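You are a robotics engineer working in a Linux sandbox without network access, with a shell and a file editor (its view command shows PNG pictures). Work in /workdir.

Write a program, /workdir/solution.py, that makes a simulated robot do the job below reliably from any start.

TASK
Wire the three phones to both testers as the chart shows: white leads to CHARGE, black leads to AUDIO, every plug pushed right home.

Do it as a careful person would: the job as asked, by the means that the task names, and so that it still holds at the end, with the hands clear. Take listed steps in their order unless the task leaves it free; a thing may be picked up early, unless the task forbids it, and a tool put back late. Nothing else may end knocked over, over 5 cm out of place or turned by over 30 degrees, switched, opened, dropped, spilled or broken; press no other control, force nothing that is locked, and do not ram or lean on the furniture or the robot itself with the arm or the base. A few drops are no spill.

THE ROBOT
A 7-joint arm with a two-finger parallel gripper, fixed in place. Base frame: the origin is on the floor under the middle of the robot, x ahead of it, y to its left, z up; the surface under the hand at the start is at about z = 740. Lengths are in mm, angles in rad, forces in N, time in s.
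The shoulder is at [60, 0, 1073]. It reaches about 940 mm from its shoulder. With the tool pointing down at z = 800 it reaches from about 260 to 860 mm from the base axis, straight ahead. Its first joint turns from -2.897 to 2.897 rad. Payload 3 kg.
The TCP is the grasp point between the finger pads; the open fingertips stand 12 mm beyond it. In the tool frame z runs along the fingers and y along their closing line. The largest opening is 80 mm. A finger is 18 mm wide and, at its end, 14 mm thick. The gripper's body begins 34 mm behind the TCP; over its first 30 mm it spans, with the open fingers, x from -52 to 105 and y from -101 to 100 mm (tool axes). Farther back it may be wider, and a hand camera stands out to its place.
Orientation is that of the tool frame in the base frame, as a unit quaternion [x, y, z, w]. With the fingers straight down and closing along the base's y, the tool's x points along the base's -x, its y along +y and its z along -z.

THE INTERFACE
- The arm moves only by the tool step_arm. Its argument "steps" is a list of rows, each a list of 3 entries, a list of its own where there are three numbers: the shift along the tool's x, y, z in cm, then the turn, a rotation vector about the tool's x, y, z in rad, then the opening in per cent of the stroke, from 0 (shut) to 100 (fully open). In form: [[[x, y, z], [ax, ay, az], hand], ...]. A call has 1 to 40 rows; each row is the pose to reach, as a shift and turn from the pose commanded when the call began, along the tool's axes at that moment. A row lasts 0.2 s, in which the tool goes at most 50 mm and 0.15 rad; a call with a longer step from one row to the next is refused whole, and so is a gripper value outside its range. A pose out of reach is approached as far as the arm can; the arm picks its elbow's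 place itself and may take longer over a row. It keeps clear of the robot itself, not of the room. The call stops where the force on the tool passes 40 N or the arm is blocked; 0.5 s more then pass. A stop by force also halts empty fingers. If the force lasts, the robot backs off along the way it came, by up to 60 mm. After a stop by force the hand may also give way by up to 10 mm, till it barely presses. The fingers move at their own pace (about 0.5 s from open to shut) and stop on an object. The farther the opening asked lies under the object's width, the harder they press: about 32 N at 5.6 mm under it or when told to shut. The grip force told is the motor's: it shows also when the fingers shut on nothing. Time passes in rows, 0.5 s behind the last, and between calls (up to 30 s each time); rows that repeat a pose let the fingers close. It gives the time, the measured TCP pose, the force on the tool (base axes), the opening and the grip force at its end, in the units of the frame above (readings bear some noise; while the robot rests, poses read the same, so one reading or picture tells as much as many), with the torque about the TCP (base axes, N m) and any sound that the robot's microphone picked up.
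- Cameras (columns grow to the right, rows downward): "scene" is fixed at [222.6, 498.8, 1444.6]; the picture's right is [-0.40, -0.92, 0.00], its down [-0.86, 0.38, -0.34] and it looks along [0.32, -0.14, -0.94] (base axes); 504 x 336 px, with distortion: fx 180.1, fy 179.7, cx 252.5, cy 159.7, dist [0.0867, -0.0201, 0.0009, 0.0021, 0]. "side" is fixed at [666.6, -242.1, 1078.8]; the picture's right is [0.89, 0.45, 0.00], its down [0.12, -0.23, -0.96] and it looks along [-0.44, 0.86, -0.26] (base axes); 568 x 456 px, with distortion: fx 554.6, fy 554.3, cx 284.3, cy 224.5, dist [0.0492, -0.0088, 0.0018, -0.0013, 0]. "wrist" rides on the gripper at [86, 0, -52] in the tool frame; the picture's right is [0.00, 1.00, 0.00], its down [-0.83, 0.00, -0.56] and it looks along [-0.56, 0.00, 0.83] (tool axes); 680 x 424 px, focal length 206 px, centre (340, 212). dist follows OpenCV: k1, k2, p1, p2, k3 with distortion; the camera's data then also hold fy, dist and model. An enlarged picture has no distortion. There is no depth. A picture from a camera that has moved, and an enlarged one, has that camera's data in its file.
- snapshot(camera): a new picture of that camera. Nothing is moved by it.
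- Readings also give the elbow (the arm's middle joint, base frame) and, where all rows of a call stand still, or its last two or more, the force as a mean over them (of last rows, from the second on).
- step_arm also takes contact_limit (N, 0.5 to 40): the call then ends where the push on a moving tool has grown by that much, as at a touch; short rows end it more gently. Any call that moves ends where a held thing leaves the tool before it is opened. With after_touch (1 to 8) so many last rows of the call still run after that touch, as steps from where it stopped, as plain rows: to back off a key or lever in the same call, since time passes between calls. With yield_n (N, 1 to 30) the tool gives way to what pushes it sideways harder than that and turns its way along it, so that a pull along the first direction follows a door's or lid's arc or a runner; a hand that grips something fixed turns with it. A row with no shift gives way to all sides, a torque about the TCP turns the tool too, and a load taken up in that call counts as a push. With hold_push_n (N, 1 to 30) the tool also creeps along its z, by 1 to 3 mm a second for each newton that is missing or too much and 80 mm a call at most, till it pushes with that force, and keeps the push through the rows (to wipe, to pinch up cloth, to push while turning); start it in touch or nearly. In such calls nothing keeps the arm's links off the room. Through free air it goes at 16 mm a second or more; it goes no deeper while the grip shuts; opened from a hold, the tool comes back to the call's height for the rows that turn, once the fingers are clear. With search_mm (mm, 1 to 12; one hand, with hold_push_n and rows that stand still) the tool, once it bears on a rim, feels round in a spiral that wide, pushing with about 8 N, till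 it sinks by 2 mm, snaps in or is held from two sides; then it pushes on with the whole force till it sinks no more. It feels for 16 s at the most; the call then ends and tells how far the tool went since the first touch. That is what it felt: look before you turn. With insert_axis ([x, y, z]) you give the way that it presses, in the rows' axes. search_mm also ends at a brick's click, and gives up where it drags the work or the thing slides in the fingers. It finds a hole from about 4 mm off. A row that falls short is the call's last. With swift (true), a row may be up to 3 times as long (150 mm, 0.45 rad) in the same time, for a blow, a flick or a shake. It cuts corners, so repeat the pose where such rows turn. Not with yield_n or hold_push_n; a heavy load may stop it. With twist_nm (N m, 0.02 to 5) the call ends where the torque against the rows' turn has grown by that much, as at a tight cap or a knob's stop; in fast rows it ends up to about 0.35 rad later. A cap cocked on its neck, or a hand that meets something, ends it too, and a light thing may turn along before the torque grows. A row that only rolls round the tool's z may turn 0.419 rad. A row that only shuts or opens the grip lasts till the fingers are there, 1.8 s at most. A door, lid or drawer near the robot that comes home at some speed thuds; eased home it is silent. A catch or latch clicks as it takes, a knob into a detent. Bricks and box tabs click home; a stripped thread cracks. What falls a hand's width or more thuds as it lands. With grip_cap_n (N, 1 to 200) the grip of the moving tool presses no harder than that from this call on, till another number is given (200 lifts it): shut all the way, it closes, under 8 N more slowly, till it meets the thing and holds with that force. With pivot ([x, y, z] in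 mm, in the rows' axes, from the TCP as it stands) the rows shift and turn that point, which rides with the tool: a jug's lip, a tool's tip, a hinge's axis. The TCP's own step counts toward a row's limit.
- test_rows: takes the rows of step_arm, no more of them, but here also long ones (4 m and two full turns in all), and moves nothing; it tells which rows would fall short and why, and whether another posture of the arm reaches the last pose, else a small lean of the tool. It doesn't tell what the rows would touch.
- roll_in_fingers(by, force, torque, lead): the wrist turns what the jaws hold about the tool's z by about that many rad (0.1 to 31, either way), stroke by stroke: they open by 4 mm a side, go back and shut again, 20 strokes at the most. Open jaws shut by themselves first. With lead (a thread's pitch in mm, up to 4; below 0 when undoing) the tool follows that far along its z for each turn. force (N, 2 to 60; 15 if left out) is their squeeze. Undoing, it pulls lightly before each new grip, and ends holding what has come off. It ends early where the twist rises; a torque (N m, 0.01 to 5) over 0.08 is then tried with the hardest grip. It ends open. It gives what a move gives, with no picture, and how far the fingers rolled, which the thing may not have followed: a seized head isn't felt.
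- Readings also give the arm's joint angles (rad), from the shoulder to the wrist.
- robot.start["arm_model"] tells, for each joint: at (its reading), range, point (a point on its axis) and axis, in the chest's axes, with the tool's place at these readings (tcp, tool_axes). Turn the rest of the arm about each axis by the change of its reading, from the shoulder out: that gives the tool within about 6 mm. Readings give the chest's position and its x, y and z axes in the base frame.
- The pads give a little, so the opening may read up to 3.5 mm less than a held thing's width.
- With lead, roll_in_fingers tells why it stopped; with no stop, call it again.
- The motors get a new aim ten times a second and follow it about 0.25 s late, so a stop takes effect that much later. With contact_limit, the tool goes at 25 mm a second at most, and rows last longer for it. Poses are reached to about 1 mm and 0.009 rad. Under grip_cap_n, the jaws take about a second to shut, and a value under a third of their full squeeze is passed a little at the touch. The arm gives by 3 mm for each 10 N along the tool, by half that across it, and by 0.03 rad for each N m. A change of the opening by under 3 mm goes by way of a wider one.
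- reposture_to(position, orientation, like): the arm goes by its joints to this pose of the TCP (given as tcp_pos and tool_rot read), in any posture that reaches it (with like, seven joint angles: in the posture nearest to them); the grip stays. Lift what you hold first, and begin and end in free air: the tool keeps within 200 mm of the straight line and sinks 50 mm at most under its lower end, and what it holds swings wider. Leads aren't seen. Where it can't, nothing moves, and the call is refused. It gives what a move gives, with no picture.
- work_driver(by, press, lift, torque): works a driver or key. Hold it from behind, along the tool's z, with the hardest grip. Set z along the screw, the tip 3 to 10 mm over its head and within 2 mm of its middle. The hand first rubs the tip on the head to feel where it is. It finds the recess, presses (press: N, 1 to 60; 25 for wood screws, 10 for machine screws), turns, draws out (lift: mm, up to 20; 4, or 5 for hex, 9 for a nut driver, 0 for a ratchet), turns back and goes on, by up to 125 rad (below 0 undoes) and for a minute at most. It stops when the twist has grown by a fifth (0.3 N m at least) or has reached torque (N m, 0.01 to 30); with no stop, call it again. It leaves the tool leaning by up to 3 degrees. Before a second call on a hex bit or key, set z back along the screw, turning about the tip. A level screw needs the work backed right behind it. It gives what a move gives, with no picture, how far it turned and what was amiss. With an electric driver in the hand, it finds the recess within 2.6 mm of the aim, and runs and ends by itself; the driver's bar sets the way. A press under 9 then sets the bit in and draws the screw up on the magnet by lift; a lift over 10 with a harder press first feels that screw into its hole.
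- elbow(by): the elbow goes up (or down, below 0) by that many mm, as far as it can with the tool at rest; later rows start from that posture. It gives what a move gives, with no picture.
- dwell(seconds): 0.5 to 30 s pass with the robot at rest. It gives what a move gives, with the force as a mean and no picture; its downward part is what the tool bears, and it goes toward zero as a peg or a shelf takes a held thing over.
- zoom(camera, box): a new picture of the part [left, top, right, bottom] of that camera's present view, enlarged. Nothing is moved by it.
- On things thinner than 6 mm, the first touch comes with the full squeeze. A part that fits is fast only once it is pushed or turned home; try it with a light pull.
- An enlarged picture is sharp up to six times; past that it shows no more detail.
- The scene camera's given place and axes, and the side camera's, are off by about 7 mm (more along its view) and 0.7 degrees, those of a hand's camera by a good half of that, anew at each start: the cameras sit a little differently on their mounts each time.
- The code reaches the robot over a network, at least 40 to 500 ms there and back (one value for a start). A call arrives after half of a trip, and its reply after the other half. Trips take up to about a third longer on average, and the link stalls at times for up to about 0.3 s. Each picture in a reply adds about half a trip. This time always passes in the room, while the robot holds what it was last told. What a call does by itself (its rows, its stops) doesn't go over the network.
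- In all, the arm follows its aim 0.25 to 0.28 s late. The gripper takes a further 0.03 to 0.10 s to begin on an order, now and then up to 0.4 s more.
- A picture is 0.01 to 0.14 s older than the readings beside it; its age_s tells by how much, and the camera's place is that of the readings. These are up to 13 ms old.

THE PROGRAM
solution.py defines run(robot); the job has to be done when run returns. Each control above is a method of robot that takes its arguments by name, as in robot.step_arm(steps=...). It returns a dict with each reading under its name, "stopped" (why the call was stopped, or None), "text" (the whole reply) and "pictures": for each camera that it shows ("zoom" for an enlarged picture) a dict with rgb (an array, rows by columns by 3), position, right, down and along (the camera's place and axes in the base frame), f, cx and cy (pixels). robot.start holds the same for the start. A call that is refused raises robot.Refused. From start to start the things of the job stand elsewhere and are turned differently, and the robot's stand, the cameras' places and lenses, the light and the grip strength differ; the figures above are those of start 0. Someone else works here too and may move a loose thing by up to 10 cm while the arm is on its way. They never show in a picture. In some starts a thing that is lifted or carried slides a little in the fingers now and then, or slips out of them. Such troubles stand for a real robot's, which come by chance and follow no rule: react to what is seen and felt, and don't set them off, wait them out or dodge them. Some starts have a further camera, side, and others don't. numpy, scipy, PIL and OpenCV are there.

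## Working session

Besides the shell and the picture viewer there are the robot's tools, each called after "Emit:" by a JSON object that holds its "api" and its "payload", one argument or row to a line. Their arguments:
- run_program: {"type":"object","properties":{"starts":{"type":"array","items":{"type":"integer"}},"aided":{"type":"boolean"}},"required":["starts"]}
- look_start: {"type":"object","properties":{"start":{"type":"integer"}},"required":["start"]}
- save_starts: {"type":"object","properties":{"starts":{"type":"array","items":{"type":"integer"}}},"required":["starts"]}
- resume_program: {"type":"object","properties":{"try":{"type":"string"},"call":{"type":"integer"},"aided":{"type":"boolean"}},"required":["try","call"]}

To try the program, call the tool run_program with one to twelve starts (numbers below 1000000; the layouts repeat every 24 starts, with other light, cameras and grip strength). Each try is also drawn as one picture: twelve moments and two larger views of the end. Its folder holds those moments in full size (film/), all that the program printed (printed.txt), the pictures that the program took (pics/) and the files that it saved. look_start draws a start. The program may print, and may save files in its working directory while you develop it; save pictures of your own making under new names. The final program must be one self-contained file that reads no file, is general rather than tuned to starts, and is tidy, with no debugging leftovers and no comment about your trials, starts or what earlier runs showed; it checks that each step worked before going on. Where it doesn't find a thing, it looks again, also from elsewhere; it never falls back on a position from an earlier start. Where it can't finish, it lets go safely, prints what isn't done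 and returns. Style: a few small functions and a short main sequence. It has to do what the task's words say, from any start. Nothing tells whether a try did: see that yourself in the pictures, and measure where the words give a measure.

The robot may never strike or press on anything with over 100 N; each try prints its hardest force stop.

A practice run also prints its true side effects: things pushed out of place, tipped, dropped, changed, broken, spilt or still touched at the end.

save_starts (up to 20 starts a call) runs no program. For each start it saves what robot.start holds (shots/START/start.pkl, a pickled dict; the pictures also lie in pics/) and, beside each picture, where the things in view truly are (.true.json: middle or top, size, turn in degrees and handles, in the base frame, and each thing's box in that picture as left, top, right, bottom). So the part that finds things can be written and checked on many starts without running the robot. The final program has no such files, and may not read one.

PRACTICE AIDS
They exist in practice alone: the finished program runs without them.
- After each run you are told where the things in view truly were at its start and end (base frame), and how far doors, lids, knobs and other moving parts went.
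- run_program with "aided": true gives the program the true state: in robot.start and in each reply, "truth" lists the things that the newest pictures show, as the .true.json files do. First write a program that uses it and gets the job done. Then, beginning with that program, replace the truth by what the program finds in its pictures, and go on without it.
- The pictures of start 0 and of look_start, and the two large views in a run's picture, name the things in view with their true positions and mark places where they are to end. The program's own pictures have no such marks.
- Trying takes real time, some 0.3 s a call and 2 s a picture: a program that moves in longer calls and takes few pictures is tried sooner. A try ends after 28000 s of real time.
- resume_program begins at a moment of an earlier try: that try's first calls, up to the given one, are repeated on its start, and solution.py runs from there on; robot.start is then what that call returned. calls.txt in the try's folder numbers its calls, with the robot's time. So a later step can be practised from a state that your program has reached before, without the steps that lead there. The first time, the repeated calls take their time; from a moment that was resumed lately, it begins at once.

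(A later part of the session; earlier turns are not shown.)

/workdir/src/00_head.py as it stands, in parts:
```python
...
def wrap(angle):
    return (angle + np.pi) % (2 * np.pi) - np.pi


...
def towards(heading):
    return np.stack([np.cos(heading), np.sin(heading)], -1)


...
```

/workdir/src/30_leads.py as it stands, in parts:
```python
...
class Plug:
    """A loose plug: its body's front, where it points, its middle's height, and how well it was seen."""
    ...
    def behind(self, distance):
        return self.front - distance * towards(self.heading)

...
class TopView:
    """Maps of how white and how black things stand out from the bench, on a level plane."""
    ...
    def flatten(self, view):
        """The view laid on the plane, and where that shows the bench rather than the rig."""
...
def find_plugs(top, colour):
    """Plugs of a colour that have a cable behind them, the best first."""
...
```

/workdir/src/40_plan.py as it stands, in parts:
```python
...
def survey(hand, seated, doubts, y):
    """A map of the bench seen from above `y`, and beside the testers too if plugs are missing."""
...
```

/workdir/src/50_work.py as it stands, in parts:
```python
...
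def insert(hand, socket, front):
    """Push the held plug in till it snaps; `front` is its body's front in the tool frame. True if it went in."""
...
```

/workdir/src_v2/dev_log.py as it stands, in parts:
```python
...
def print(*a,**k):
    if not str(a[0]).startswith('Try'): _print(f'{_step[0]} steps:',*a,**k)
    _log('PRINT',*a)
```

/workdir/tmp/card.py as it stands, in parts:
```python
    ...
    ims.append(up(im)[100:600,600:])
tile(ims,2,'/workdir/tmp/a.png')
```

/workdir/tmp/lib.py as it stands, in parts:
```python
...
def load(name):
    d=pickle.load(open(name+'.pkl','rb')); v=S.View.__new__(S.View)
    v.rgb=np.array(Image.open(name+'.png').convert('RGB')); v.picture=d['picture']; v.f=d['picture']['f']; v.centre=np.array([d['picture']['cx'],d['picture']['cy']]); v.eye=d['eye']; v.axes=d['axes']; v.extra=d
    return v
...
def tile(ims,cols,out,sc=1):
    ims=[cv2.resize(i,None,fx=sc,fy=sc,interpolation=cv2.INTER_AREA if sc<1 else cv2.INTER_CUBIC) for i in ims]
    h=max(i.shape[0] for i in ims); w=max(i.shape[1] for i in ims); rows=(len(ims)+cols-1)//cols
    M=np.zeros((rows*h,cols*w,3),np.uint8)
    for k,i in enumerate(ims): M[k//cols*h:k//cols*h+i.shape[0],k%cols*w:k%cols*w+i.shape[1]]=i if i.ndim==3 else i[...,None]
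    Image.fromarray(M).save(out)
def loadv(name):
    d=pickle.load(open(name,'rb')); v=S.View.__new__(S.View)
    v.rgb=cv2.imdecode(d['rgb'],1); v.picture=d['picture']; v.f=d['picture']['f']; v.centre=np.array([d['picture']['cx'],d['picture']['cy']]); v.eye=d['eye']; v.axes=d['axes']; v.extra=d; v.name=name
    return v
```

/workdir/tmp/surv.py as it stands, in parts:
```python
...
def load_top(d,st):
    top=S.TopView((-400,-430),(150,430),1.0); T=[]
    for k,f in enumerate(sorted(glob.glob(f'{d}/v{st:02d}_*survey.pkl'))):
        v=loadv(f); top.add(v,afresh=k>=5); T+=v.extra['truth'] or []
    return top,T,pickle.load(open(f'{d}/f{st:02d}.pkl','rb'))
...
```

```bash
cd /workdir && cat src/50_work.py src/60_main.py src/dev_common.py src/dev_log.py
```

```text
# ---------------------------------------------------------------- handling

# A way to take hold: the hand's pose, the width between the fingers, the way in from the side, the
# range of the opening once they are shut, how the plug lies then, and whether it can go in so.
Hold = namedtuple("Hold", "pos rot width entry gaps plug square")


def grip_pose(point, heading, lean=0.0, level=0.0):
    """The pose that has the fingers' ends at a level, on either side of a point."""
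    rot = tool_axes(heading, lean)
    return lifted(point, level + 3.5 + 7 * abs(lean)) - (FINGERTIP - 3.5) * rot[:, 2], rot


def socket_lean(hand, socket):
    """The least lean with which the hand reaches a socket."""
    return next((lean for lean in (0, 0.1, 0.2) if hand.reaches(*grip_pose((-GRIP_BACK, socket[1]), 0, lean, 32))), 0.3)


def exact_plug(views, seen, eye):
    """The exact pose and kind of a plug that was seen from `eye`."""
    tops = [TopView(seen.front - 100, seen.front + 100, 0.5).add(view) for view in views]
    between, fits = (views[0].eye + views[1].eye) / 2, []
    for kind in (k for k, build in BUILDS.items() if build.colour == BUILDS[seen.kind].colour):
        fit = fit_plug(tops, replace(seen, kind=kind), 1.6, span(6, 1.5), span(0.18, 0.06), range(0, 36, 5), eye=eye)
        fits.append(fit_plug(tops, fit, 0.9, span(1.5, 0.5), span(0.06, 0.03), span(3, 1.5), span(0.3, 0.15), between))
    best = max(fits, key=lambda fit: fit.score)
    fine = fit_plug(tops, best, 0.4, span(0.6, 0.3), span(0.03, 0.015), span(1.4, 0.7), span(0.16, 0.04), between)
    return replace(fine, score=best.score, pitch=fine.pitch * (abs(fine.pitch) > 0.13))


def look_closer(hand, top, seen):
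    """The plug as a close look shows it, and a map round it at the height where it lies."""
    views = look_down(hand, lifted(seen.behind(45), seen.z), 200, 2.2, (50, -50), 0.27)
    plug = exact_plug(views, seen, top.eye(seen.front))
    return plug, stereo(views, plug.behind(45), plug.z)


def grip_spots(near, plug):
    """[(cost, point, heading, thickness)] on a plug and its cable; all else goes on the map as "other"."""
    build = BUILDS[plug.kind]
    cable, headings = cable_of(near, plug, 120)
    count = (np.minimum.accumulate(ndimage.maximum_filter1d(near.at(build.colour, cable), 3)) > 0.3).sum()
    near.maps["other"] = near.maps["taken"].copy()
    near.draw("other", [plug.behind(-4), plug.behind(build.length)], build.width + 4, 0)
    near.draw("other", [plug.behind(-build.tip), plug.root, *cable[:min(count, 8)]], 8, 0)
    return [(0, plug.grip, plug.heading, build.width), (20, plug.behind(4), plug.heading, build.width),
            *((18 + k / 2, cable[k], headings[k], CABLE_WIDTH) for k in range(1, count - 1, 2))]


def ways_in(near, point, heading):
    """[(cost, offset)] of places near a hold where the shut fingers come down, and the plug up, clear of cables."""
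    offsets = grid(span(52, 4), span(52, 4), [0])
    fingers = patch(point + offsets[:, :2], heading, span(12, 2), span(FINGER_THICKNESS + 4, 2))
    nose = patch(point + offsets[:, :2], heading, np.arange(14, 29, 2), span(8, 2))
    costs = (near.at("air", fingers).sum(1) + 0.4 * near.at("air", nose).sum(1)).clip(0, 30)
    costs += 0.2 * near.at("other", fingers).sum(1).clip(0, 25) + 0.15 * np.linalg.norm(offsets, axis=1)
    return [(costs[k], offsets[k]) for k in costs.argsort()]


def holds(hand, near, plug, socket, seated):
    """(cost, hold) for each way to take hold that the hand has room for. Shutting turns a thing square."""
    lying = plug.z - BUILDS[plug.kind].height / 2 < 2.5
    for cost, point, along, thickness in grip_spots(near, plug):
        thin, square = thickness == CABLE_WIDTH, cost == 0 and plug.z < 12
        level = (0 if thin else 1) if lying else plug.z - 3.5
        for skew, square in itertools.product(span(1.05 if thin else 0.6, 0.15), {square, False}):
            heading = along + skew if square else wrap(2 * (along + skew)) / 2
            width = thickness / np.cos(skew) + 18 * np.tan(abs(skew))
            leans = [lean + square * plug.pitch for lean in (0, 0.1, 0.2, 0.3) if lean >= square * socket_lean(hand, socket)]
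            poses = (grip_pose(point, heading, lean, level) for lean in leans if abs(lean) < 0.4)
            pose = next((pose for pose in poses if hand.can(*pose, seated)), None)
            if pose and point[0] > BENCH_FRONT:
                front = point + turn(Z, skew)[:2, :2] @ (plug.front - point)
                held = replace(plug, front=front, heading=wrap(plug.heading + skew))
                gaps = (0.8, 4.6) if thin else (thickness - 2.7, thickness + 0.3 if square else width + 1.5)
                crowd = clutter(near, point, heading, width, "taken" if thin else "other")
                yield (cost + 14 * (cost == 0 and not square) + 12 * abs(skew) + min(0.7 * crowd, 40 + 0.1 * crowd),
                       Hold(*pose, width, None, gaps, held, square))


def best_hold(hand, near, plug, socket, seated, misses):
    """The best way to take hold: of the plug so that it can go in, else of it or its cable, to move it."""
    least, best = np.inf, None
    for cost, hold in sorted(holds(hand, near, plug, socket, seated), key=lambda option: option[0]):
        cost += 12 * sum(np.linalg.norm(hold.pos - miss.pos) < 8 and np.allclose(hold.rot, miss.rot, atol=0.7)
                         and miss.square == hold.square for miss in misses)
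        if cost < least:
            effort, entry = next((way for way in ways_in(near, hold.pos[:2], bearing_of(-hold.rot[:, 0]))
                                  if hand.can(hold.pos + way[1] + HOVER * Z, hold.rot, seated)), (np.inf, None))
            if cost + effort < least:
                least, best = cost + effort, hold._replace(entry=entry)
    if best is None:
        raise Trouble("the plug cannot be reached")
    return best


def lower(hand, pos, past=0.0):
    """Come down gently to a point, or a little past it; how far above it the hand ends."""
    heights = [h for h in (8, 5, 3, 1.8, 0.8, 0, -0.6, -1.2) if -past <= h < hand.aim[0][2] - pos[2]]
    hand.go(*(pos + h * Z for h in heights), step=4.5, contact_limit=3)
    return hand.pos[2] - pos[2]


def pinch(hand, hold):
    """Take the hold. The fingers come in shut, so that no other cable gets between them."""
    over = hold.pos + HOVER * Z
    hand.move((lifted(over + hold.entry, 90), hold.rot), lifted(over + hold.entry, 65), opening=0)
    hand.move(over + hold.entry, over + hold.entry, over, step=8, contact_limit=8)
    hand.move(opening=hold.width + 2 * GRIP_PLAY, rest=2)
    hand.settle(1.0)
    if lower(hand, hold.pos, 1.2 * (hold.gaps[0] < 1)) > 3.5:
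        raise Trouble("the fingers came down on something")
    hand.go(hand.aim[0] + 0.3 * Z * hand.force[2].clip(0, 6))
    hand.go(opening=0, rest=4)
    if not hold.gaps[0] < hand.gap < hold.gaps[1]:
        raise Trouble(f"the fingers shut to {hand.gap} mm")


def let_go(hand):
    """Open a little and draw the fingers straight up; if a cable pulls, open wide and move off it."""
    if hand.opening == 0:
        hand.go(opening=hand.gap + 4.3, rest=2)
    hand.go(hand.aim[0] + 16 * Z, step=8)
    for aside in (0, 15, -15):
        start = lifted(hand.aim[0], min(hand.aim[0][2], 55)) + aside * hand.aim[1][:, 1] if aside else hand.aim[0]
        hand.go(start, opening=70 if aside else 35, step=10)
        if start[2] >= 100 or hand.go(lifted(start, 100), step=10, contact_limit=6):
            return


def carry(hand, hold, pos, rot):
    """Draw the held lead out the way the fingers came in, and take it over the cables to a pose."""
    over = hand.aim[0] + HOVER * Z
    out = over + hold.entry if hold else over
    start_rot, high = hand.aim[1], lifted(out, CARRY_HEIGHT)
    clear = high + min(-45 - high[0], 0) * X
    if not hand.go(over, out, high, clear, (lifted(pos, CARRY_HEIGHT), rot), pos, step=20, contact_limit=8):
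        if hand.gap > 0.8:
            here = hand.aim[0]
            hand.go((lifted(clear, here[2]), start_rot) if here[2] > 65 else here, lifted(out, here[2]), step=20)
            lower(hand, out - 5 * Z)
        raise Trouble("the lead is caught, or has slipped out")


def set_aside(hand, top, hold, plug, seated):
    """Bring the held lead to where its plug can be gripped squarely, and put it down."""
    (pos, rot), width, pivot = hand.aim, BUILDS[plug.kind].width, plug.behind(190)
    floor, places = FINGERTIP + 5 + 7 * np.hypot(*rot[:2, 2]), []
    for grip in grid(np.arange(-255, -59, 15), plug.grip[1] + span(150, 15), [0])[:, :2]:
        shift, ahead = np.linalg.norm(grip - plug.grip), bearing_of(grip - pivot)
        spin = turn(Z, np.clip(wrap(ahead - plug.heading), *np.array([-2.2, 2.2]) - bearing_of(-rot[:, 0])))
        end = lifted(grip + (spin @ (pos - lifted(plug.grip, 0)))[:2], floor)
        if shift > 25 and abs(grip[1]) < 320 and end[0] > BENCH_FRONT and hand.can(end, spin @ rot, seated):
            square = hand.can(*grip_pose(grip + [12, 0], ahead, 0.1), seated)
            crowd = (clutter(top, grip, ahead, width + 10) + clutter(top, grip, ahead, width - 20)
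                     + clutter(top, end[:2], ahead, 0) / 2)
            places.append((shift + abs(np.linalg.norm(grip - pivot) - 176) + 25 * abs(ahead) + 300 * (not square)
                           + min(crowd, 200), end, spin @ rot))
    if not places:
        raise Trouble("there is no room for the plug")
    _, end, end_rot = min(places, key=lambda place: place[0])
    carry(hand, hold, end + 8 * Z, end_rot)
    lower(hand, end)


def push(hand, distance, force=16.0):
    """Push toward the rig until something stops the hand firmly, and ease off."""
    hand.go(hand.aim[0] + distance * X, step=1.5, contact_limit=max(force + min(hand.force[0], 0), 3))
    hand.go(hand.aim[0] + 0.2 * min(hand.force[0] + 3, 0) * X)


def insert(hand, socket, front):
    """Push the held plug in till it snaps; `front` is its body's front in the tool frame. True if it went in."""
    def standing_out():
        return -(hand.pos + hand.rot @ front)[0]

    tip = BUILDS[socket[0]].tip
    hand.heard.discard("snap")
    hand.go(hand.aim[0] + (standing_out() + 6) * X, step=2, contact_limit=5)
    for force in (16, 20, 24):
        if force > 16 or standing_out() > tip - 1.5:
            hand.go(hand.aim[0] - 1 * X)
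            hand.go(rest=3, hold_push_n=10, search_mm=4 + (force - 16) / 4, insert_axis=(X @ hand.aim[1]).tolist())
            hand.aim = hand.pos, hand.aim[1]
        push(hand, max(standing_out(), 0) + 9, force)
        if "snap" in hand.heard:
            return True
    return standing_out() < tip - 4


def plug_in(hand, top, hold, socket, seated):
    """Carry the held plug to its socket and push it home; if it will not go in, put it down."""
    plug, build, gap = hold.plug, BUILDS[hold.plug.kind], hand.gap
    height = plug.z if plug.z - build.height / 2 > 1.5 else build.height / 2
    front = (lifted(plug.front, height + plug.pitch * build.length / 2) - hand.pos) @ hand.rot * [1, 0, 1]
    rot = turn(Y, plug.pitch) @ turn(Z, -plug.heading) @ hold.rot
    ready = mouth(socket) - (build.tip + 6) * X - rot @ front
    carry(hand, hold, ready + [-25, 0, 18], rot)
    hand.move(ready - 8 * X, step=12, rest=2)
    hand.move(ready, rest=2)
    hand.settle()
    if abs(hand.gap - gap) > 1.5:
        raise Trouble("the plug slipped out")
    if not insert(hand, socket, front):
        hand.move(ready - 15 * X, step=4)
        set_aside(hand, top, None, Plug(plug.kind, (hand.aim[0] + rot @ front)[:2], 0.0), seated)
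        raise Trouble("the plug did not go in")


def gap_in_view(view, socket):
    """How far the plug in a socket stands out from home, or None if there is no plug."""
    build = BUILDS[socket[0]]
    top = TopView((-100, socket[1] - 50), (0, socket[1] + 50), 0.25, SOCKET_HEIGHT).add(view)
    xs = np.arange(-build.length - 22, -12, 0.25)
    xs = xs[top.at("seen", np.c_[xs, 0 * xs + socket[1]]) == 1]
    widths = 0.25 * top.at(build.colour, sheet(socket[1] * Y, X, Y, xs, span(build.width / 2 + 1, 0.25))[..., :2]).sum(0)
    slope = (-build.length - view.eye[0]) / (view.eye[2] - SOCKET_HEIGHT)
    rear = 0.5 - build.length - (0 if socket[0] == "jack" else 0.35 * build.height * slope)
    gaps = np.arange(-1.5, build.tip + 1, 0.1)
    models = np.interp(xs + gaps[:, None] - rear, [-BOOT - 0.3, -BOOT + 0.3, -0.4, 0.4], [CABLE_WIDTH, 4.4, 5.4, build.width])
    scales = (np.median(widths / models, axis=1, keepdims=True)).clip(0.85, 1.05)
    gap = gaps[((scales * models - widths) ** 2).clip(0, build.width ** 2 / 4).sum(1).argmin()]
    body, boot = widths[xs > rear - gap], widths[abs(xs - rear + gap + 5) < 3]
    return gap if len(body) and np.median(body) > 0.7 * build.width and np.median(boot) > 2 else None


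def seat_gap(hand, socket):
    """The gap of a socket's plug; one that is not seen is sought from the sides too."""
    views = (look_down(hand, mouth(socket) - 30 * X, 200, 4.5, (side,))[0] for side in (0, 40, -40))
    return next((gap for gap in (gap_in_view(view, socket) for view in views) if gap is not None), None)


def push_again(hand, socket, gap):
    """Grip a plug that stands out of its socket by its boot, and push it home."""
    lean = socket_lean(hand, socket)
    pos, rot = grip_pose((-gap - BUILDS[socket[0]].length - 11 - 8 * lean, socket[1]), 0, lean, SOCKET_HEIGHT - 4)
    hand.move((pos + 60 * Z, rot), pos + 12 * Z, opening=14, rest=2)
    hand.settle()
    if lower(hand, pos) < 3:
        hand.go(opening=0, rest=4)
        push(hand, gap + 9)
    let_go(hand)


def is_home(hand, socket):
    """Look whether the socket has a plug, and push that home if it stands out."""
    gap = seat_gap(hand, socket)
    for allowed in (1.1, 1.4, 1.4):
        if gap is not None and gap > allowed:
            push_again(hand, socket, gap)
            gap = seat_gap(hand, socket)
    return gap is not None


# ---------------------------------------------------------------- the job

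class Job:
    """What is known so far: the filled sockets, which ends belong together, and what did not work."""

    def __init__(self, hand, links):
        self.hand, self.links = hand, links
        self.seated, self.tried = set(), set()
        self.leads, self.doubts, self.misses, self.idle = [], [], [], 0

    def check_sockets(self):
        """Look at every socket that has had a plug; True if all twelve are filled."""
        self.hand.heard.discard("pop")
        self.seated = {socket for socket in SOCKETS if socket in self.tried and is_home(self.hand, socket)}
        return len(self.seated) == len(SOCKETS)

    def choose(self):
        """Look over the bench: its map, the plug to take next and the socket for it."""
        self.idle += 1
        if self.idle % 4 == 0:
            self.doubts = []
        top, plugs, more = survey(self.hand, self.seated, self.doubts, (90, 0, -90)[self.idle % 3])
        if more or self.idle % 4 == 3 or "pop" in self.hand.heard:
            self.check_sockets()
            plugs = loose_plugs(top, self.seated, self.doubts)[0]
        begun = [s for link in self.links for s in link if self.seated.intersection(link) == {s}]
        self.leads = pair_up(top, plugs, begun, self.leads)
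        return top, *next_move(top, self.leads, self.links, self.seated, self.misses)

    def step(self):
        """Put one plug in, or move one to where it can be gripped."""
        hand = self.hand
        top, seen, socket = self.choose()
        plug, near = look_closer(hand, top, seen)
        if plug.kind != seen.kind or plug.score < 0.42:
            self.doubts.append((seen, plug))
            raise Trouble("the plug is not where it was")
        hold = best_hold(hand, near, plug, socket, self.seated, self.misses)
        self.idle = 0
        self.misses.append(hold)
        pinch(hand, hold)
        if not hold.square:
            set_aside(hand, top, hold, hold.plug, self.seated)
            return let_go(hand)
        self.tried.add(socket)
        plug_in(hand, top, hold, socket, self.seated)
        self.leads = [tuple(socket if end is seen else end for end in lead) for lead in self.leads]
        let_go(hand)
        if "snap" in hand.heard or is_home(hand, socket):
            self.seated.add(socket)
            self.misses.pop()

    def wire(self):
        for _ in range(MAX_STEPS):
            try:
                if len(self.seated) == len(SOCKETS) and self.check_sockets():
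                    return
                self.step()
            except (Trouble, self.hand.robot.Refused) as trouble:
                print("Trying again:", trouble)
                let_go(self.hand)
        raise Trouble(f"these sockets are still empty: {[s for s in SOCKETS if s not in self.seated]}")


def run(robot):
    hand = Hand(robot)
    try:
        find_rig(hand)
        Job(hand, read_chart(hand, calibrate(hand))).wire()
        print("All twelve plugs are home.")
    except (Trouble, robot.Refused) as trouble:
        print("Not done:", trouble)
    hand.rise(200)
# ---- development only
import pickle as _pk, time as _time, functools as _ft
from PIL import Image as _Im
np.set_printoptions(precision=2, suppress=True, linewidth=170)
def _save_view(name, v, **extra):
    _Im.fromarray(v.rgb).save(name + '.png', compress_level=3)
    _pk.dump(dict(picture={k: x for k, x in v.picture.items() if k != 'rgb'}, eye=v.eye, axes=v.axes, **extra), open(name + '.pkl', 'wb'))
def _trace(name, show=lambda r: r):
    f = globals()[name]
    @_ft.wraps(f)
    def g(*a, **k):
        t = _time.process_time(); r = f(*a, **k)
        print(f'  [{name} {_time.process_time()-t:.1f}s]', show(r)); return r
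    globals()[name] = g
_logf=None
def _log(*a):
    global _logf
    if _logf is None: _logf=open('log.txt','w')
    _logf.write(' '.join(map(str,a))+'\n'); _logf.flush()
_ncall=[0]
def _why(s): return '' if not s else 'touch' if 'changed by as much' in s else 'STOP '+s[:160]
class _Spy:
    def __init__(s,robot): s._r=robot; s.start=robot.start; s.Refused=robot.Refused; s.hand=None; s.truth=robot.start.get('truth')
    def __getattr__(s,name):
        f=getattr(s._r,name)
        def g(**k):
            r=f(**k); _ncall[0]+=1
            if r.get('truth'): s.truth=r['truth']
            if name not in('zoom','snapshot','test_rows') and s.hand:
                h=s.hand; old=h.reading; h.reading=r
                o=' '.join(f'{a[:7]}={np.round(b,1)}' for a,b in k.items() if a not in('steps','position','orientation'))
                hd=np.degrees(np.arctan2(h.rot[0,1]*-1,h.rot[1,1]))
                _log(f"{_ncall[0]} t{r['clock']:.0f} {name[:6]} n{len(k.get('steps',[]))} {o or ''} pos {np.round(h.pos,1)} h{hd:.0f} F {np.round(h.force,1)} gap {h.gap} J {np.round(r['joint angles'],1)} {_why(r['stopped'])} {r.get('sound') or ''}")
                if 'search_mm' in k or 'heard' in r['text'] or 'sound' in r['text']: _log('   TEXT',' | '.join(l for l in r['text'].split('\n') if not l.startswith(('clock','tcp','tool_','force','moment','finger','gripper','joint','elbow','chest'))))
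                h.reading=old
            return r
        return g
_Hand_init=Hand.__init__
def _init(self,robot):
    spy=_Spy(robot); spy.hand=self; _Hand_init(self,spy)
Hand.__init__=_init
MAX_STEPS=22
def _fmt(e): return f'{e.kind[0]}({e.front[0]:.0f},{e.front[1]:.0f},{np.degrees(e.heading):.0f}|{e.score*100:.0f})' if isinstance(e,Plug) else f'[{e[0][0]}{e[1]:.0f}]'
def _hook(name, after=None, before=None):
    f=globals()[name]
    def g(*a,**k):
        if before: before(*a,**k)
        t=_time.process_time()
        try: r=f(*a,**k)
        except Trouble as e: _log(f'!! {name}: {e}'); raise
        if after: after(r,_time.process_time()-t,*a,**k)
        return r
    globals()[name]=g
_H=[None]; _tag=['x']; _step=[0]
_look=Hand.look
def _look2(self,*a,**k):
    v=_look(self,*a,**k); _H[0]=self
    _pk.dump(dict(picture={k: x for k, x in v.picture.items() if k != 'rgb'}, eye=v.eye, axes=v.axes, pos=self.pos, rot=self.rot, truth=_truth(self), rgb=cv2.imencode('.jpg',v.rgb,[1,97,cv2.IMWRITE_JPEG_SAMPLING_FACTOR,cv2.IMWRITE_JPEG_SAMPLING_FACTOR_444])[1]), open(f'v{_step[0]:02d}_{_ncall[0]:04d}_{_tag[0]}.pkl','wb'))
    return v
Hand.look=_look2
def _truth(h):
    out=[]
    for t in h.robot.truth or []:
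        if 'plug' in t['name']:
            c=(np.array(t['centre'])-h.origin)@h.axes; out.append((t['name'].split()[0],c,wrap(np.radians(t['yaw']+90)-np.arctan2(h.axes[1,0],h.axes[0,0])),t['tilt']))
    return out
def _near_truth(h,p):
    T=_truth(h)
    if not T: return ''
    n,c,hd,tilt=min(T,key=lambda t:np.linalg.norm(t[1][:2]-p[:2])); f=c[:2]+{'wide':11.5,'slim':11,'black':8}[n]*towards(hd)
    return f' TRUE {n} front {np.round(f,1)} z{c[2]:.1f} h{np.degrees(hd):.0f} tilt{tilt}' if np.linalg.norm(c[:2]-p[:2])<25 else ''
def _settag(t):
    def f(*a,**k): _tag[0]=t
    return f
def _sv(hand,seated,doubts,y):
    _tag[0]='survey'; _step[0]+=1; _log(f'===== step {_step[0]} call {_ncall[0]} seated',' '.join(_fmt(s) for s in SOCKETS if s in seated),'y',y); _pk.dump((hand.origin,hand.axes,hand.mount,hand.shoulder,set(seated)),open(f'f{_step[0]:02d}.pkl','wb'))
_hook('survey',before=_sv,after=lambda r,t,*a,**k:_log(f'** survey {t:.1f}s',' '.join(map(_fmt,r[1])),'extra' if r[2] else ''))
_hook('pair_up',after=lambda r,t,*a:_log(f'** leads {t:.1f}s',' '.join(_fmt(a)+'~'+_fmt(b) for a,b in r)))
_hook('next_move',after=lambda r,t,*a:_log(f'** move',_fmt(r[0]),'->',_fmt(r[1])))
_hook('look_closer',before=_settag('hover'),after=lambda r,t,h,top,p:_log(f'** exact {t:.1f}s',_fmt(r[0]),np.round(r[0].front,1),'z',r[1].z,_near_truth(h,r[0].grip)))
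_hook('best_hold',after=lambda r,t,h,near,p,*a:_log(f'** hold {t:.1f}s','SQUARE' if r.square else 'aside',np.round(r.pos),f'h{np.degrees(bearing_of(-r.rot[:,0])):.0f} lean {np.hypot(*r.rot[:2,2]):.1f} w{r.width:.1f} entry',r.entry[:2],'clutter',round(float(clutter(near,r.pos[:2],bearing_of(-r.rot[:,0]),r.width)))))
_hook('set_aside',before=lambda *a:_log('** set_aside',_fmt(a[2])),after=lambda r,t,h,*a:_log(f'** put down {t:.1f}s',np.round(h.pos)))
_hook('plug_in')
_hook('push_again',before=lambda h,s,g:_log('** push again',_fmt(s),round(g,1)))
def _pinched(r,t,h,hold):
    _tag[0]='grip'; h.look(h.pos+h.rot@[0,0,9],6); _log('** gripped',r,'gap',h.gap,'above',round(h.pos[2]-hold.pos[2],1),_near_truth(h,h.pos))
_hook('pinch',after=_pinched)
def _pre(h,s,front):
    _tag[0]='held'; h.look(h.pos+h.rot@[0,0,9],6); _log('** ready:',_fmt(s),'front at',np.round(h.pos+h.rot@front-[0,s[1],35],1),_near_truth(h,h.pos))
_hook('insert',before=_pre,after=lambda r,t,h,s,front:_log('** pushed',r,np.round(h.pos+h.rot@front-[0,s[1],35],1)))
_hook('seat_gap',before=_settag('seat'),after=lambda r,t,h,s:_log('** seat',_fmt(s),r if r is None else round(r,2),_near_truth(h,mouth(s)-[10,0,0])))
_hook('calibrate',after=lambda r,t,h:_log('** frame',h.origin,h.mount[:3],np.degrees(h.mount[3:]),h.shoulder))
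_hook('read_chart',after=lambda r,t,*a:_log('** links',[(a[1],b[1]) for a,b in r]))
_print=print
def print(*a,**k):
    if not str(a[0]).startswith('Try'): _print(f'{_step[0]} steps:',*a,**k)
    _log('PRINT',*a)
```

```bash
cd /workdir/tmp && cat surv.py lib.py ed.py && cat smoke.py && diff <(sed -n '/^def plug_scores/,/^def cable_marks/p' ../src/30_leads.py) <(sed -n '/^def plug_score/,/^def cable_marks/p' ../src_v2/30_leads.py); sed -n '/^def find_plugs/,/^def join/p' ../src_v2/30_leads.py; nproc
```

```text
import sys; sys.path.insert(0,'/workdir/tmp')
from cases import *
def fmt(e): return f'{e.kind[0]}({e.front[0]:.0f},{e.front[1]:.0f},{np.degrees(e.heading):.0f}|{e.score*100:.0f})'
def load_top(d,st):
    top=S.TopView((-400,-430),(150,430),1.0); T=[]
    for k,f in enumerate(sorted(glob.glob(f'{d}/v{st:02d}_*survey.pkl'))):
        v=loadv(f); top.add(v,afresh=k>=5); T+=v.extra['truth'] or []
    return top,T,pickle.load(open(f'{d}/f{st:02d}.pkl','rb'))
if __name__=='__main__':
  for d in sorted(glob.glob('/workdir/runs/'+sys.argv[1])):
    for st in range(1,40,int(sys.argv[2])):
        if not glob.glob(f'{d}/v{st:02d}_*survey.pkl'): continue
        top,T,fr=load_top(d,st); seated=fr[4]
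        found=[p for c in('white','black') for p in S.find_plugs(top,c) if p.score>0.3]
        out=[]
        for kind in S.BUILDS:
            due=sum(s[0]==kind and s not in seated for s in S.SOCKETS); L=[p for p in found if p.kind==kind]
            low=[p for p in L[:due] if p.score<0.7]
            if low or len(L)!=due: out.append(f'{kind} due {due}: '+' '.join(map(fmt,low))+(' MISSING' if len(L)<due else '')+(' extra '+' '.join(map(fmt,L[due:])) if L[due:] else ''))
        if out: print(d.split('start')[1],st,'; '.join(out))
import sys,pickle,glob,os,numpy as np,cv2,time
from PIL import Image
sys.path.insert(0,'/workdir')
import types
S=types.ModuleType('S'); sys.modules['S']=S
for f in sorted(glob.glob('/workdir/src/[0-9]*.py')): exec(compile(open(f).read(),f,'exec'),S.__dict__)
np.set_printoptions(precision=2, suppress=True, linewidth=170)
def load(name):
    d=pickle.load(open(name+'.pkl','rb')); v=S.View.__new__(S.View)
    v.rgb=np.array(Image.open(name+'.png').convert('RGB')); v.picture=d['picture']; v.f=d['picture']['f']; v.centre=np.array([d['picture']['cx'],d['picture']['cy']]); v.eye=d['eye']; v.axes=d['axes']; v.extra=d
    return v
def gathered():
    out={}
    for d in sorted(glob.glob('/workdir/runs/01[123]_start*')):
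        if os.path.exists(d+'/s_r4.pkl'): out[int(d.split('start')[1])]=d
    return dict(sorted(out.items()))
def up(im): return np.ascontiguousarray(im[::-1,::-1])
def tile(ims,cols,out,sc=1):
    ims=[cv2.resize(i,None,fx=sc,fy=sc,interpolation=cv2.INTER_AREA if sc<1 else cv2.INTER_CUBIC) for i in ims]
    h=max(i.shape[0] for i in ims); w=max(i.shape[1] for i in ims); rows=(len(ims)+cols-1)//cols
    M=np.zeros((rows*h,cols*w,3),np.uint8)
    for k,i in enumerate(ims): M[k//cols*h:k//cols*h+i.shape[0],k%cols*w:k%cols*w+i.shape[1]]=i if i.ndim==3 else i[...,None]
    Image.fromarray(M).save(out)
def loadv(name):
    d=pickle.load(open(name,'rb')); v=S.View.__new__(S.View)
    v.rgb=cv2.imdecode(d['rgb'],1); v.picture=d['picture']; v.f=d['picture']['f']; v.centre=np.array([d['picture']['cx'],d['picture']['cy']]); v.eye=d['eye']; v.axes=d['axes']; v.extra=d; v.name=name
    return v
def sub(path, old, new):
    path='/workdir/src/'+path
    s=open(path).read(); assert s.count(old)==1,(path,old,s.count(old)); open(path,'w').write(s.replace(old,new))
def between(path, a, b, new):
    path='/workdir/src/'+path
    s=open(path).read(); i=s.index(a); j=s.index(b,i) if b else len(s); open(path,'w').write(s[:i]+new+s[j:])
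H,A,R,L,P,W,M='00_head.py 10_hand.py 20_rig.py 30_leads.py 40_plan.py 50_work.py 60_main.py'.split()
import sys,os; sys.path.insert(0,'/workdir/tmp'); sys.path.insert(0,'/workdir')
import numpy as np,cv2,pickle,glob
from sv import mosaic
from scipy.spatial.transform import Rotation as R
os.makedirs('/tmp/smoke',exist_ok=True); os.chdir('/tmp/smoke')
import solution as P
d='/workdir/runs/015_start20'; step=int(sys.argv[1])
M=mosaic(d,step,cell=0.5)[::-1,::-1].transpose(1,0,2).copy()
o,ax,mount,sh,seated=pickle.load(open(f'{d}/f{step:02d}.pkl','rb'))
class Fake:
    class Refused(Exception): pass
    def __init__(s):
        s.p=np.array([-130.,0,230]); s.r=P.tool_axes(); s.g=80; s.n=0
        s.start=s.read(); s.start['chest position']=sh; s.start['arm_model']={'point':[[0,0,0]]}
    def read(s): return {'tcp_pos':s.p.copy(),'tool_rot':R.from_matrix(s.r).as_quat(),'force':[0,0,0],'finger_gap':s.g,'stopped':None,'joint angles':[0]*7,'clock':0,'text':''}
    def step_arm(s,steps,**k):
        import json; json.dumps([steps,k]); assert len(steps)<=40
        a,b,c=steps[-1]; s.p=s.p+s.r@np.array(a)*10; s.r=s.r@R.from_rotvec(b).as_matrix(); s.g=c*0.8 if c or s.p[2]>70 and s.g>17 or s.g==0 else (s.g-8 if s.g>s.hold else s.g)
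        if c: s.hold=s.g-1
        return s.read()
    hold=0
    def zoom(s,camera,box):
        eye=s.p+s.r@P.CAMERA_PLACE; A=s.r@P.CAMERA_AXES; z=680/(box[2]-box[0]); f=206*z; c=(np.array([340,212])-box[:2])*z
        u,v=np.meshgrid(np.arange(680),np.arange(424)); ray=np.stack([(u-c[0])/f,(v-c[1])/f,np.ones(u.shape)],-1)@A.T
        pt=eye+ray*((4-eye[2])/ray[...,2:]); rgb=cv2.remap(M,np.float32((pt[...,:2]-[-380,-400])/0.5),None,1,borderMode=cv2.BORDER_REPLICATE)
        return {'text':'','pictures':{'zoom':dict(rgb=rgb,f=f,cx=c[0],cy=c[1],position=eye,right=A[:,0],down=A[:,1],along=A[:,2])}}
h=P.Hand(Fake()); links=[(('wide', 166.0), ('slim', 89.0)), (('wide', 230.0), ('slim', 3.0)), (('wide', 198.0), ('slim', -83.0)), (('jack', -198.0), ('jack', 62.0)), (('jack', -230.0), ('jack', -24.0)), (('jack', -166.0), ('jack', -110.0))]
j=P.Job(h,links); j.seated=set(seated); P.MAX_STEPS=int(sys.argv[2])
try: j.wire()
except P.Trouble as e: print(e)
P.push_again(h,('wide',166.),1.5)
1,5c1,7
< def plug_scores(top, kind, middles, headings, pitches, margin):
<     """How well a plug's upper face fits at each pose: filled `margin` inside it, empty that far outside."""
<     build, eye = BUILDS[kind], top.eye(middles[0, :2])
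<     ahead, left = np.c_[towards(headings), pitches], np.c_[towards(headings + np.pi / 2), 0 * pitches]
<     face = 0 if kind == "jack" else 0.4 * build.height
---
> def plug_scores(top, kind, fronts, headings, margin):
>     """How well a plug's outline fits at each pose: filled `margin` inside it, empty that far outside."""
>     build = BUILDS[kind]
>     ahead, left = towards(headings), towards(headings + np.pi / 2)
>     eye = top.at("eye", fronts[:1])[0]
>     bulge = 0.3 * build.height * (fronts - eye[:2]) / max(eye[2] - top.z, 100)
>     grow_u, grow_v = abs((bulge * ahead).sum(1))[:, None], abs((bulge * left).sum(1))[:, None]
7,9c9,12
<     def mean(us, vs, up=face):
<         u, v = (a.reshape(-1, 1, 1) for a in np.meshgrid(us, vs))
<         return top.at(build.colour, top.flat(middles + up * Z + u * ahead + v * left, eye)).mean(0)
---
>     def mean(us, vs, du=0, dv=0):
>         u, v = (a.ravel() for a in np.meshgrid(us, vs))
>         u, v = u + du * grow_u, v + dv * np.sign(v) * grow_v
>         return top.at(build.colour, fronts[:, None] + u[..., None] * ahead[:, None] + v[..., None] * left[:, None]).mean(1)
11,21c14,22
<     def outside(us, vs):
<         return np.minimum(mean(us, vs), mean(us, vs, face - 0.7 * build.height))
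< 
<     end, half, both = build.length / 2, build.width / 2, np.array([-1, 1])
<     along, across = np.linspace(3 - end, end - 3, 6), (half - 1.5) * both
<     body = mean(along, [margin - half, 0, half - margin])
<     sides = (outside(along, [-half - margin]) + outside(along, [half + margin])) / 2
<     nose = mean([end - margin], [*across, 0]) - outside([end + margin, end + 3.5], (half - 0.5) * both)
<     tail = mean([margin - end], across) - outside([-end - margin, -end - 5], max(half - 1.5, 4.2) * both)
<     stub = mean(-end - np.array([2, 6, 10, 14, 18]), [0], 0)
<     beyond = mean(end + build.tip + np.array([2, 5, 8]), 1.5 * both)
---
>     half, back = build.width / 2, -build.length
>     along, across = np.linspace(back + 3, -3, 6), [-half + 1.5, half - 1.5]
>     body = mean(along, [-half + margin, 0, half - margin], 0, 1)
>     sides = mean(along, [-half - margin, half + margin], 0, 1)
>     nose = mean([-margin], across + [0], 1) - mean([margin, 3.5], across, 1)
>     shoulders = [-max(half - 1.5, 4.2), max(half - 1.5, 4.2)]
>     tail = mean([back + margin], across, -1) - mean([back - margin, back - 5], shoulders, -1, 1)
>     stub = mean(back - np.array([2, 6, 10, 14, 18]), [0])
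>     beyond = mean(build.tip + np.array([2, 5, 8]), [-1.5, 1.5], 1)
25,35c26,33
< def fit_plug(tops, plug, margin, shifts, turns, rises=(0,), pitches=(0,), eye=None):
<     """The best pose on a grid of changes; rises go along the line of sight from `eye`."""
<     half, middle = BUILDS[plug.kind].length / 2, lifted(plug.behind(BUILDS[plug.kind].length / 2), plug.z)
<     sight = Z if eye is None else (eye - middle) / (eye[2] - plug.z)
<     dx, dy, dh, dz, dp = (a.ravel() for a in np.meshgrid(shifts, shifts, turns, rises, pitches))
<     middles = middle + np.c_[dx, dy, 0 * dz] + dz[:, None] * sight
<     headings, pitches = plug.heading + dh, plug.pitch + dp
<     scores = np.mean([plug_scores(top, plug.kind, middles, headings, pitches, margin) for top in tops], axis=0)
<     k = scores.argmax()
<     front = middles[k, :2] + half * towards(headings[k])
<     return Plug(plug.kind, front, wrap(headings[k]), middles[k, 2], pitches[k], scores[k])
---
> def fit_plug(top, plug, shifts, turns, margin):
>     """The best pose on a grid of shifts and turns about the plug's middle."""
>     poses = grid(shifts, shifts, turns)
>     half, headings = BUILDS[plug.kind].length / 2, plug.heading + poses[:, 2]
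>     fronts = plug.behind(half) + poses[:, :2] + half * towards(headings)
>     scores = plug_scores(top, plug.kind, fronts, headings, margin)
>     best = scores.argmax()
>     return Plug(plug.kind, fronts[best], wrap(headings[best]), scores[best])
def find_plugs(top, colour):
    """Plugs of a colour that have a cable behind them, the best first."""
    mass = cv2.GaussianBlur(top.maps[colour], (0, 0), 3.5 / top.cell)
    found = []
    for cell in np.argwhere((mass == ndimage.maximum_filter(mass, 7)) & (mass > 0.5)):
        for kind in (k for k, build in BUILDS.items() if build.colour == colour):
            plug = Plug(kind, top.low + cell[::-1] * top.cell + [BUILDS[kind].length / 2, 0], 0.0)
            plug = fit_plug(top, plug, np.arange(-6, 7, 2), np.arange(-np.pi, np.pi, 0.15), 1.8)
            found.append(fit_plug(top, plug, np.arange(-3, 3.1, 0.75), np.arange(-0.12, 0.13, 0.04), 1.6))
    plugs = []
    for plug in sorted(found, key=lambda p: -p.score):
        if plug.score > 0.3 and all(np.linalg.norm(plug.behind(11) - p.behind(11)) > 12 for p in plugs):
            plug.score *= ramp(cable_marks(top, colour, *cable_of(top, plug, 100)).mean(), 0.1, 0.6)
            plugs.append(plug)
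    return sorted(plugs, key=lambda p: -p.score)


def join_costs(top, plug, ends):
2
```

```bash
cd /workdir/tmp && cat > mkset.py <<'E'
import sys; sys.path.insert(0,'/workdir/tmp')
from surv import *
n=0
for d in sorted(glob.glob('/workdir/runs/016_start*')):
    if not os.path.isdir(d): continue
    for st in (1,4,8,12,16):
        fs=sorted(glob.glob(f'{d}/v{st:02d}_*survey.pkl'))
        if not fs: continue
        T={}
        for f in fs:
            for t in pickle.load(open(f,'rb'))['truth'] or []: T[(t[0],*np.round(t[1][:2]/5))]=t
        seated=pickle.load(open(f'{d}/f{st:02d}.pkl','rb'))[4]
        print(d[-7:],st,len(fs),len(T),len(seated),end=' | ')
E
python mkset.py
```

```text
_start1 1 5 10 0 | _start1 4 5 10 2 | _start1 8 5 10 4 | _start1 12 7 10 6 | _start1 16 7 10 7 | start10 1 5 10 0 | start10 4 5 10 3 | start10 8 5 10 6 | start10 12 5 10 9 | start11 1 5 10 0 | start11 4 5 10 1 | start11 8 7 10 3 | start11 12 7 10 5 | start11 16 7 10 7 | start12 1 5 10 0 | start12 4 5 10 3 | start12 8 5 10 6 | start12 12 5 10 7 | start12 16 5 10 8 | _start2 1 5 10 0 | _start2 4 5 10 3 | _start2 8 5 10 7 | _start2 12 5 10 11 | _start3 1 5 10 0 | _start3 4 5 10 3 | _start3 8 7 10 5 | _start3 12 7 10 6 | _start3 16 5 10 7 | _start4 1 5 10 0 | _start4 4 5 10 1 | _start4 8 7 10 4 | _start4 12 5 10 5 | _start4 16 5 10 7 | _start5 1 6 10 0 | _start5 4 7 10 1 | _start5 8 6 10 5 | _start5 12 6 10 7 | _start5 16 7 10 6 | _start6 1 5 10 0 | _start6 4 5 10 3 | _start6 8 5 10 4 | _start6 12 6 10 5 | _start6 16 6 10 5 | _start7 1 5 10 0 | _start7 4 7 10 3 | _start7 8 5 10 7 | _start7 12 5 10 9 | _start7 16 5 10 10 | _start8 1 5 10 0 | _start8 4 5 10 3 | _start8 8 5 10 6 | _start8 12 5 10 7 | _start8 16 7 10 7 | _start9 1 5 10 0 | _start9 4 5 10 3 | _start9 8 5 10 4 | _start9 12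 5 10 6 | _start9 16 7 10 5 | 
```

```bash
cd /workdir/tmp && cat > mkset.py <<'E'
import sys; sys.path.insert(0,'/workdir/tmp')
from surv import *
from multiprocessing import Pool
cv2.setNumThreads(1)
def rgbmap(d,st):
    top=S.TopView((-400,-430),(150,430),1.0); M=np.zeros((*top.size[::-1],3),np.uint8); seen=np.zeros(top.size[::-1],bool)
    for k,f in enumerate(sorted(glob.glob(f'{d}/v{st:02d}_*survey.pkl'))):
        rgb,shown=top.flatten(loadv(f)); new=shown&((k>=5)|~seen); M[new]=rgb[new]; seen|=new
    return M
def one(a):
    d,st=a; top,T,fr=load_top(d,st)
    T=list({(t[0],*np.round(t[1][:2]/5)):t for t in T}.values())
    found=[p for c in('white','black') for p in S.find_plugs(top,c) if p.score>0.25]
    return dict(d=d,st=st,T=T,seated=fr[4],found=[vars(p) for p in found],rgb=rgbmap(d,st))
CASES=[(d,st) for d in sorted(glob.glob('/workdir/runs/016_start*')) if os.path.isdir(d) for st in (1,4,8,12,16) if glob.glob(f'{d}/v{st:02d}_*survey.pkl')]
if __name__=='__main__':
    with Pool(2) as p: R=p.map(one,CASES)
    pickle.dump(R,open('/tmp/set.pkl','wb'))
E
time python mkset.py
cat > showset.py <<'E'
import sys; sys.path.insert(0,'/workdir/tmp')
from surv import *
def match(p,T):
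    for n,c,h,t in T:
        if np.linalg.norm(c[:2]-p.behind(10))<14 and abs(S.wrap(h-p.heading))<0.4 and {'black':'jack'}.get(n,n)==p.kind: return True
    return False
def crop(M,p,txt):
    c=p.behind(15)-[-400,-430]; a=S.towards(p.heading); l=S.towards(p.heading+np.pi/2); s=2.0
    W=np.c_[-l/s,-a/s,c+l*35+a*40]
    im=cv2.warpAffine(M,W,(140,180),flags=cv2.WARP_INVERSE_MAP|cv2.INTER_CUBIC)
    for k,t in enumerate(txt.split('\n')): cv2.putText(im,t,(2,11+11*k),0,0.36,(0,255,255),1)
    return im
if __name__=='__main__':
    R=pickle.load(open('/tmp/set.pkl','rb')); A=[];B=[]
    for r in R:
        for f in r['found']:
            p=S.Plug(**f); name=f"{r['d'].split('start')[1]}:{r['st']} {p.kind[0]}{p.score:.2f}\n{p.front[0]:.0f},{p.front[1]:.0f}"
            (A if match(p,r['T']) else B).append((p.score,crop(r['rgb'],p,name)))
    A.sort(key=lambda a:a[0]); B.sort(key=lambda a:-a[0])
    print(len(A),len(B),np.histogram([a[0] for a in A],np.arange(0.2,1.11,0.1))[0],np.histogram([a[0] for a in B],np.arange(0.2,1.11,0.1))[0])
    lo,hi=float(sys.argv[1]),float(sys.argv[2])
    tile([a[1] for a in A[:24]]+[b[1] for b in B if lo<b[0]<hi][:60],12,'/tmp/a.png')
E
python showset.py 0.42 0.8
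```

```text
347 494 [  0   0   1   3   2  19  50 272   0] [ 16 226  96  27  39  43  30  17   0]
real	1m34.649s
user	2m53.024s
sys	0m0.789s
```

View /tmp/a.png

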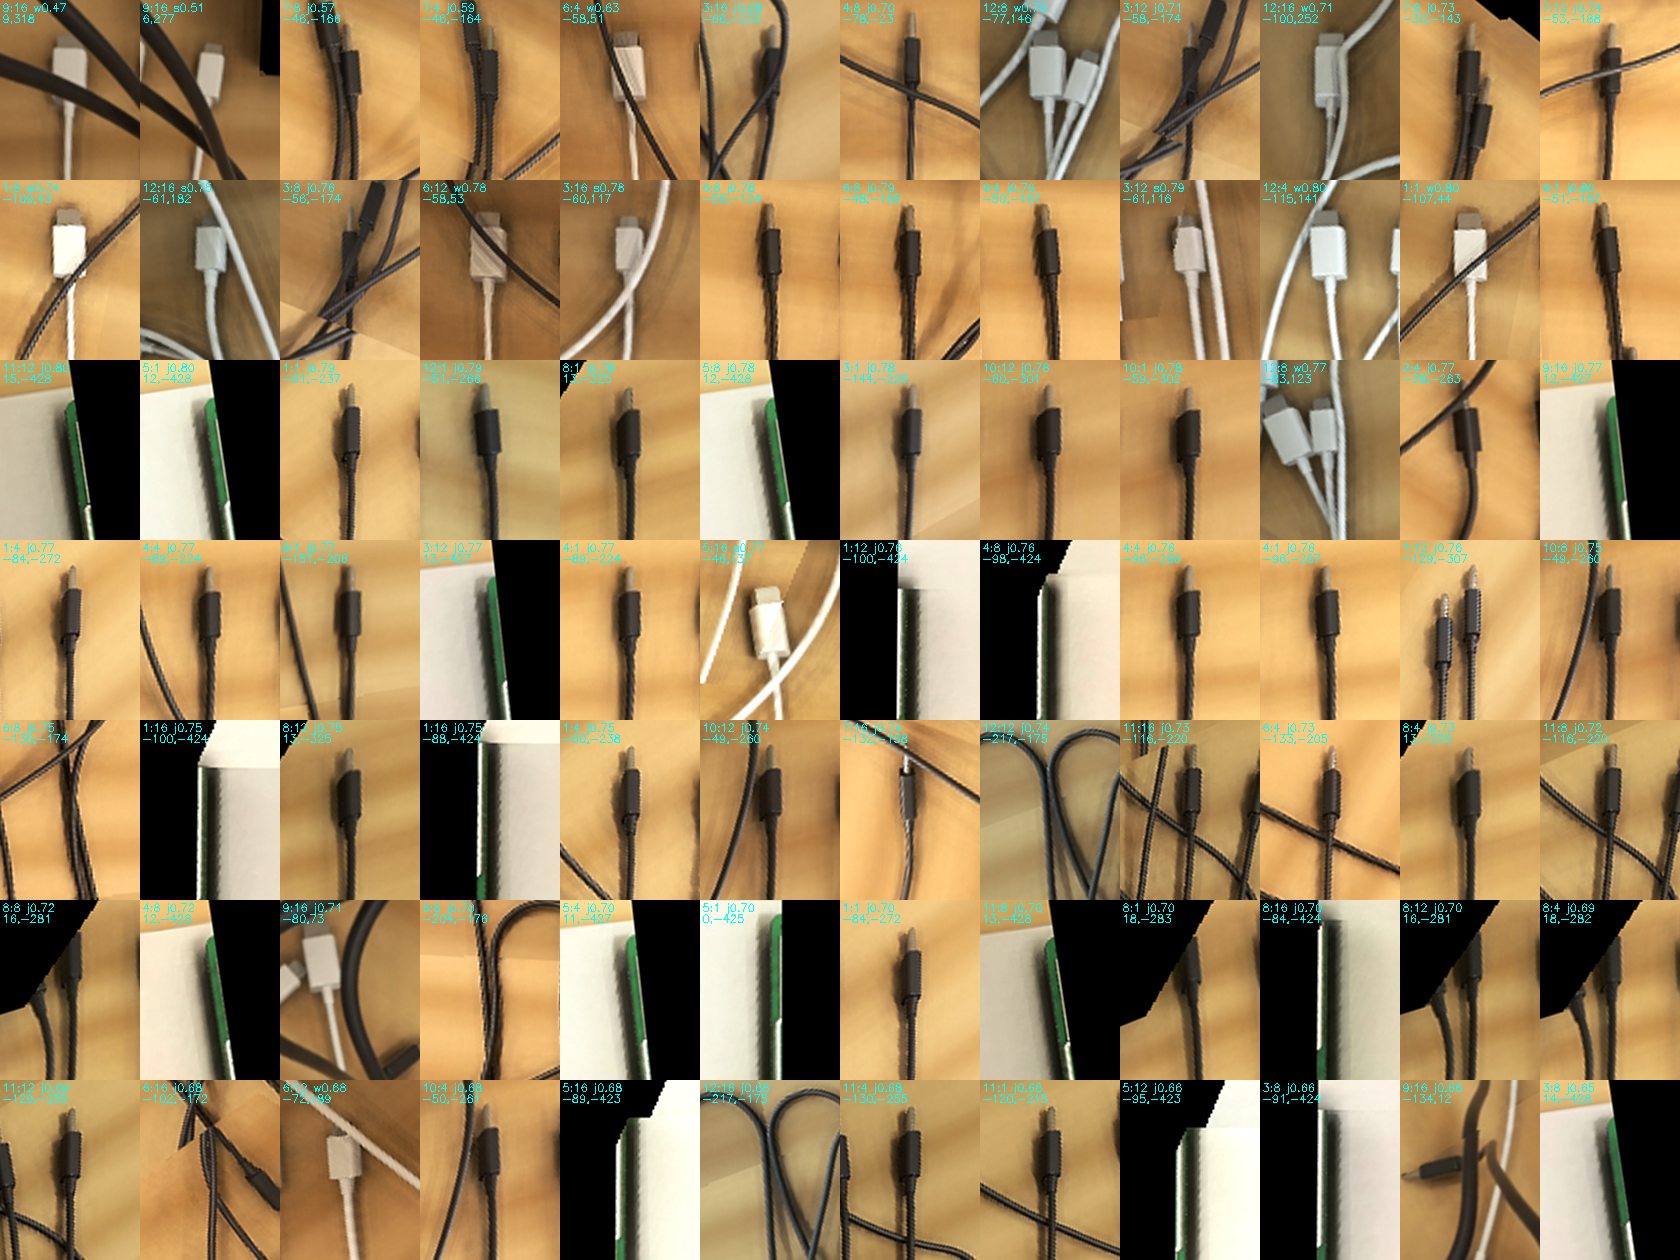

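```bash
cd /workdir/tmp && cat > t4.py <<'E'
from showset import *
R=pickle.load(open('/tmp/set.pkl','rb')); B=[]
for r in R:
    for f in r['found']:
        p=S.Plug(**f)
        if not match(p,r['T']) and p.front[1]>-365 and 0.4<p.score<0.66: B.append((p.score,r,p))
B.sort(key=lambda a:-a[0]); print(len(B))
tile([crop(r['rgb'],p,f"{r['d'].split('start')[1]}:{r['st']} {p.kind[0]}{p.score:.2f}\n{p.front[0]:.0f},{p.front[1]:.0f}") for s,r,p in B[:84]],12,'/tmp/a.png')
E
python t4.py
```

```text
110
```

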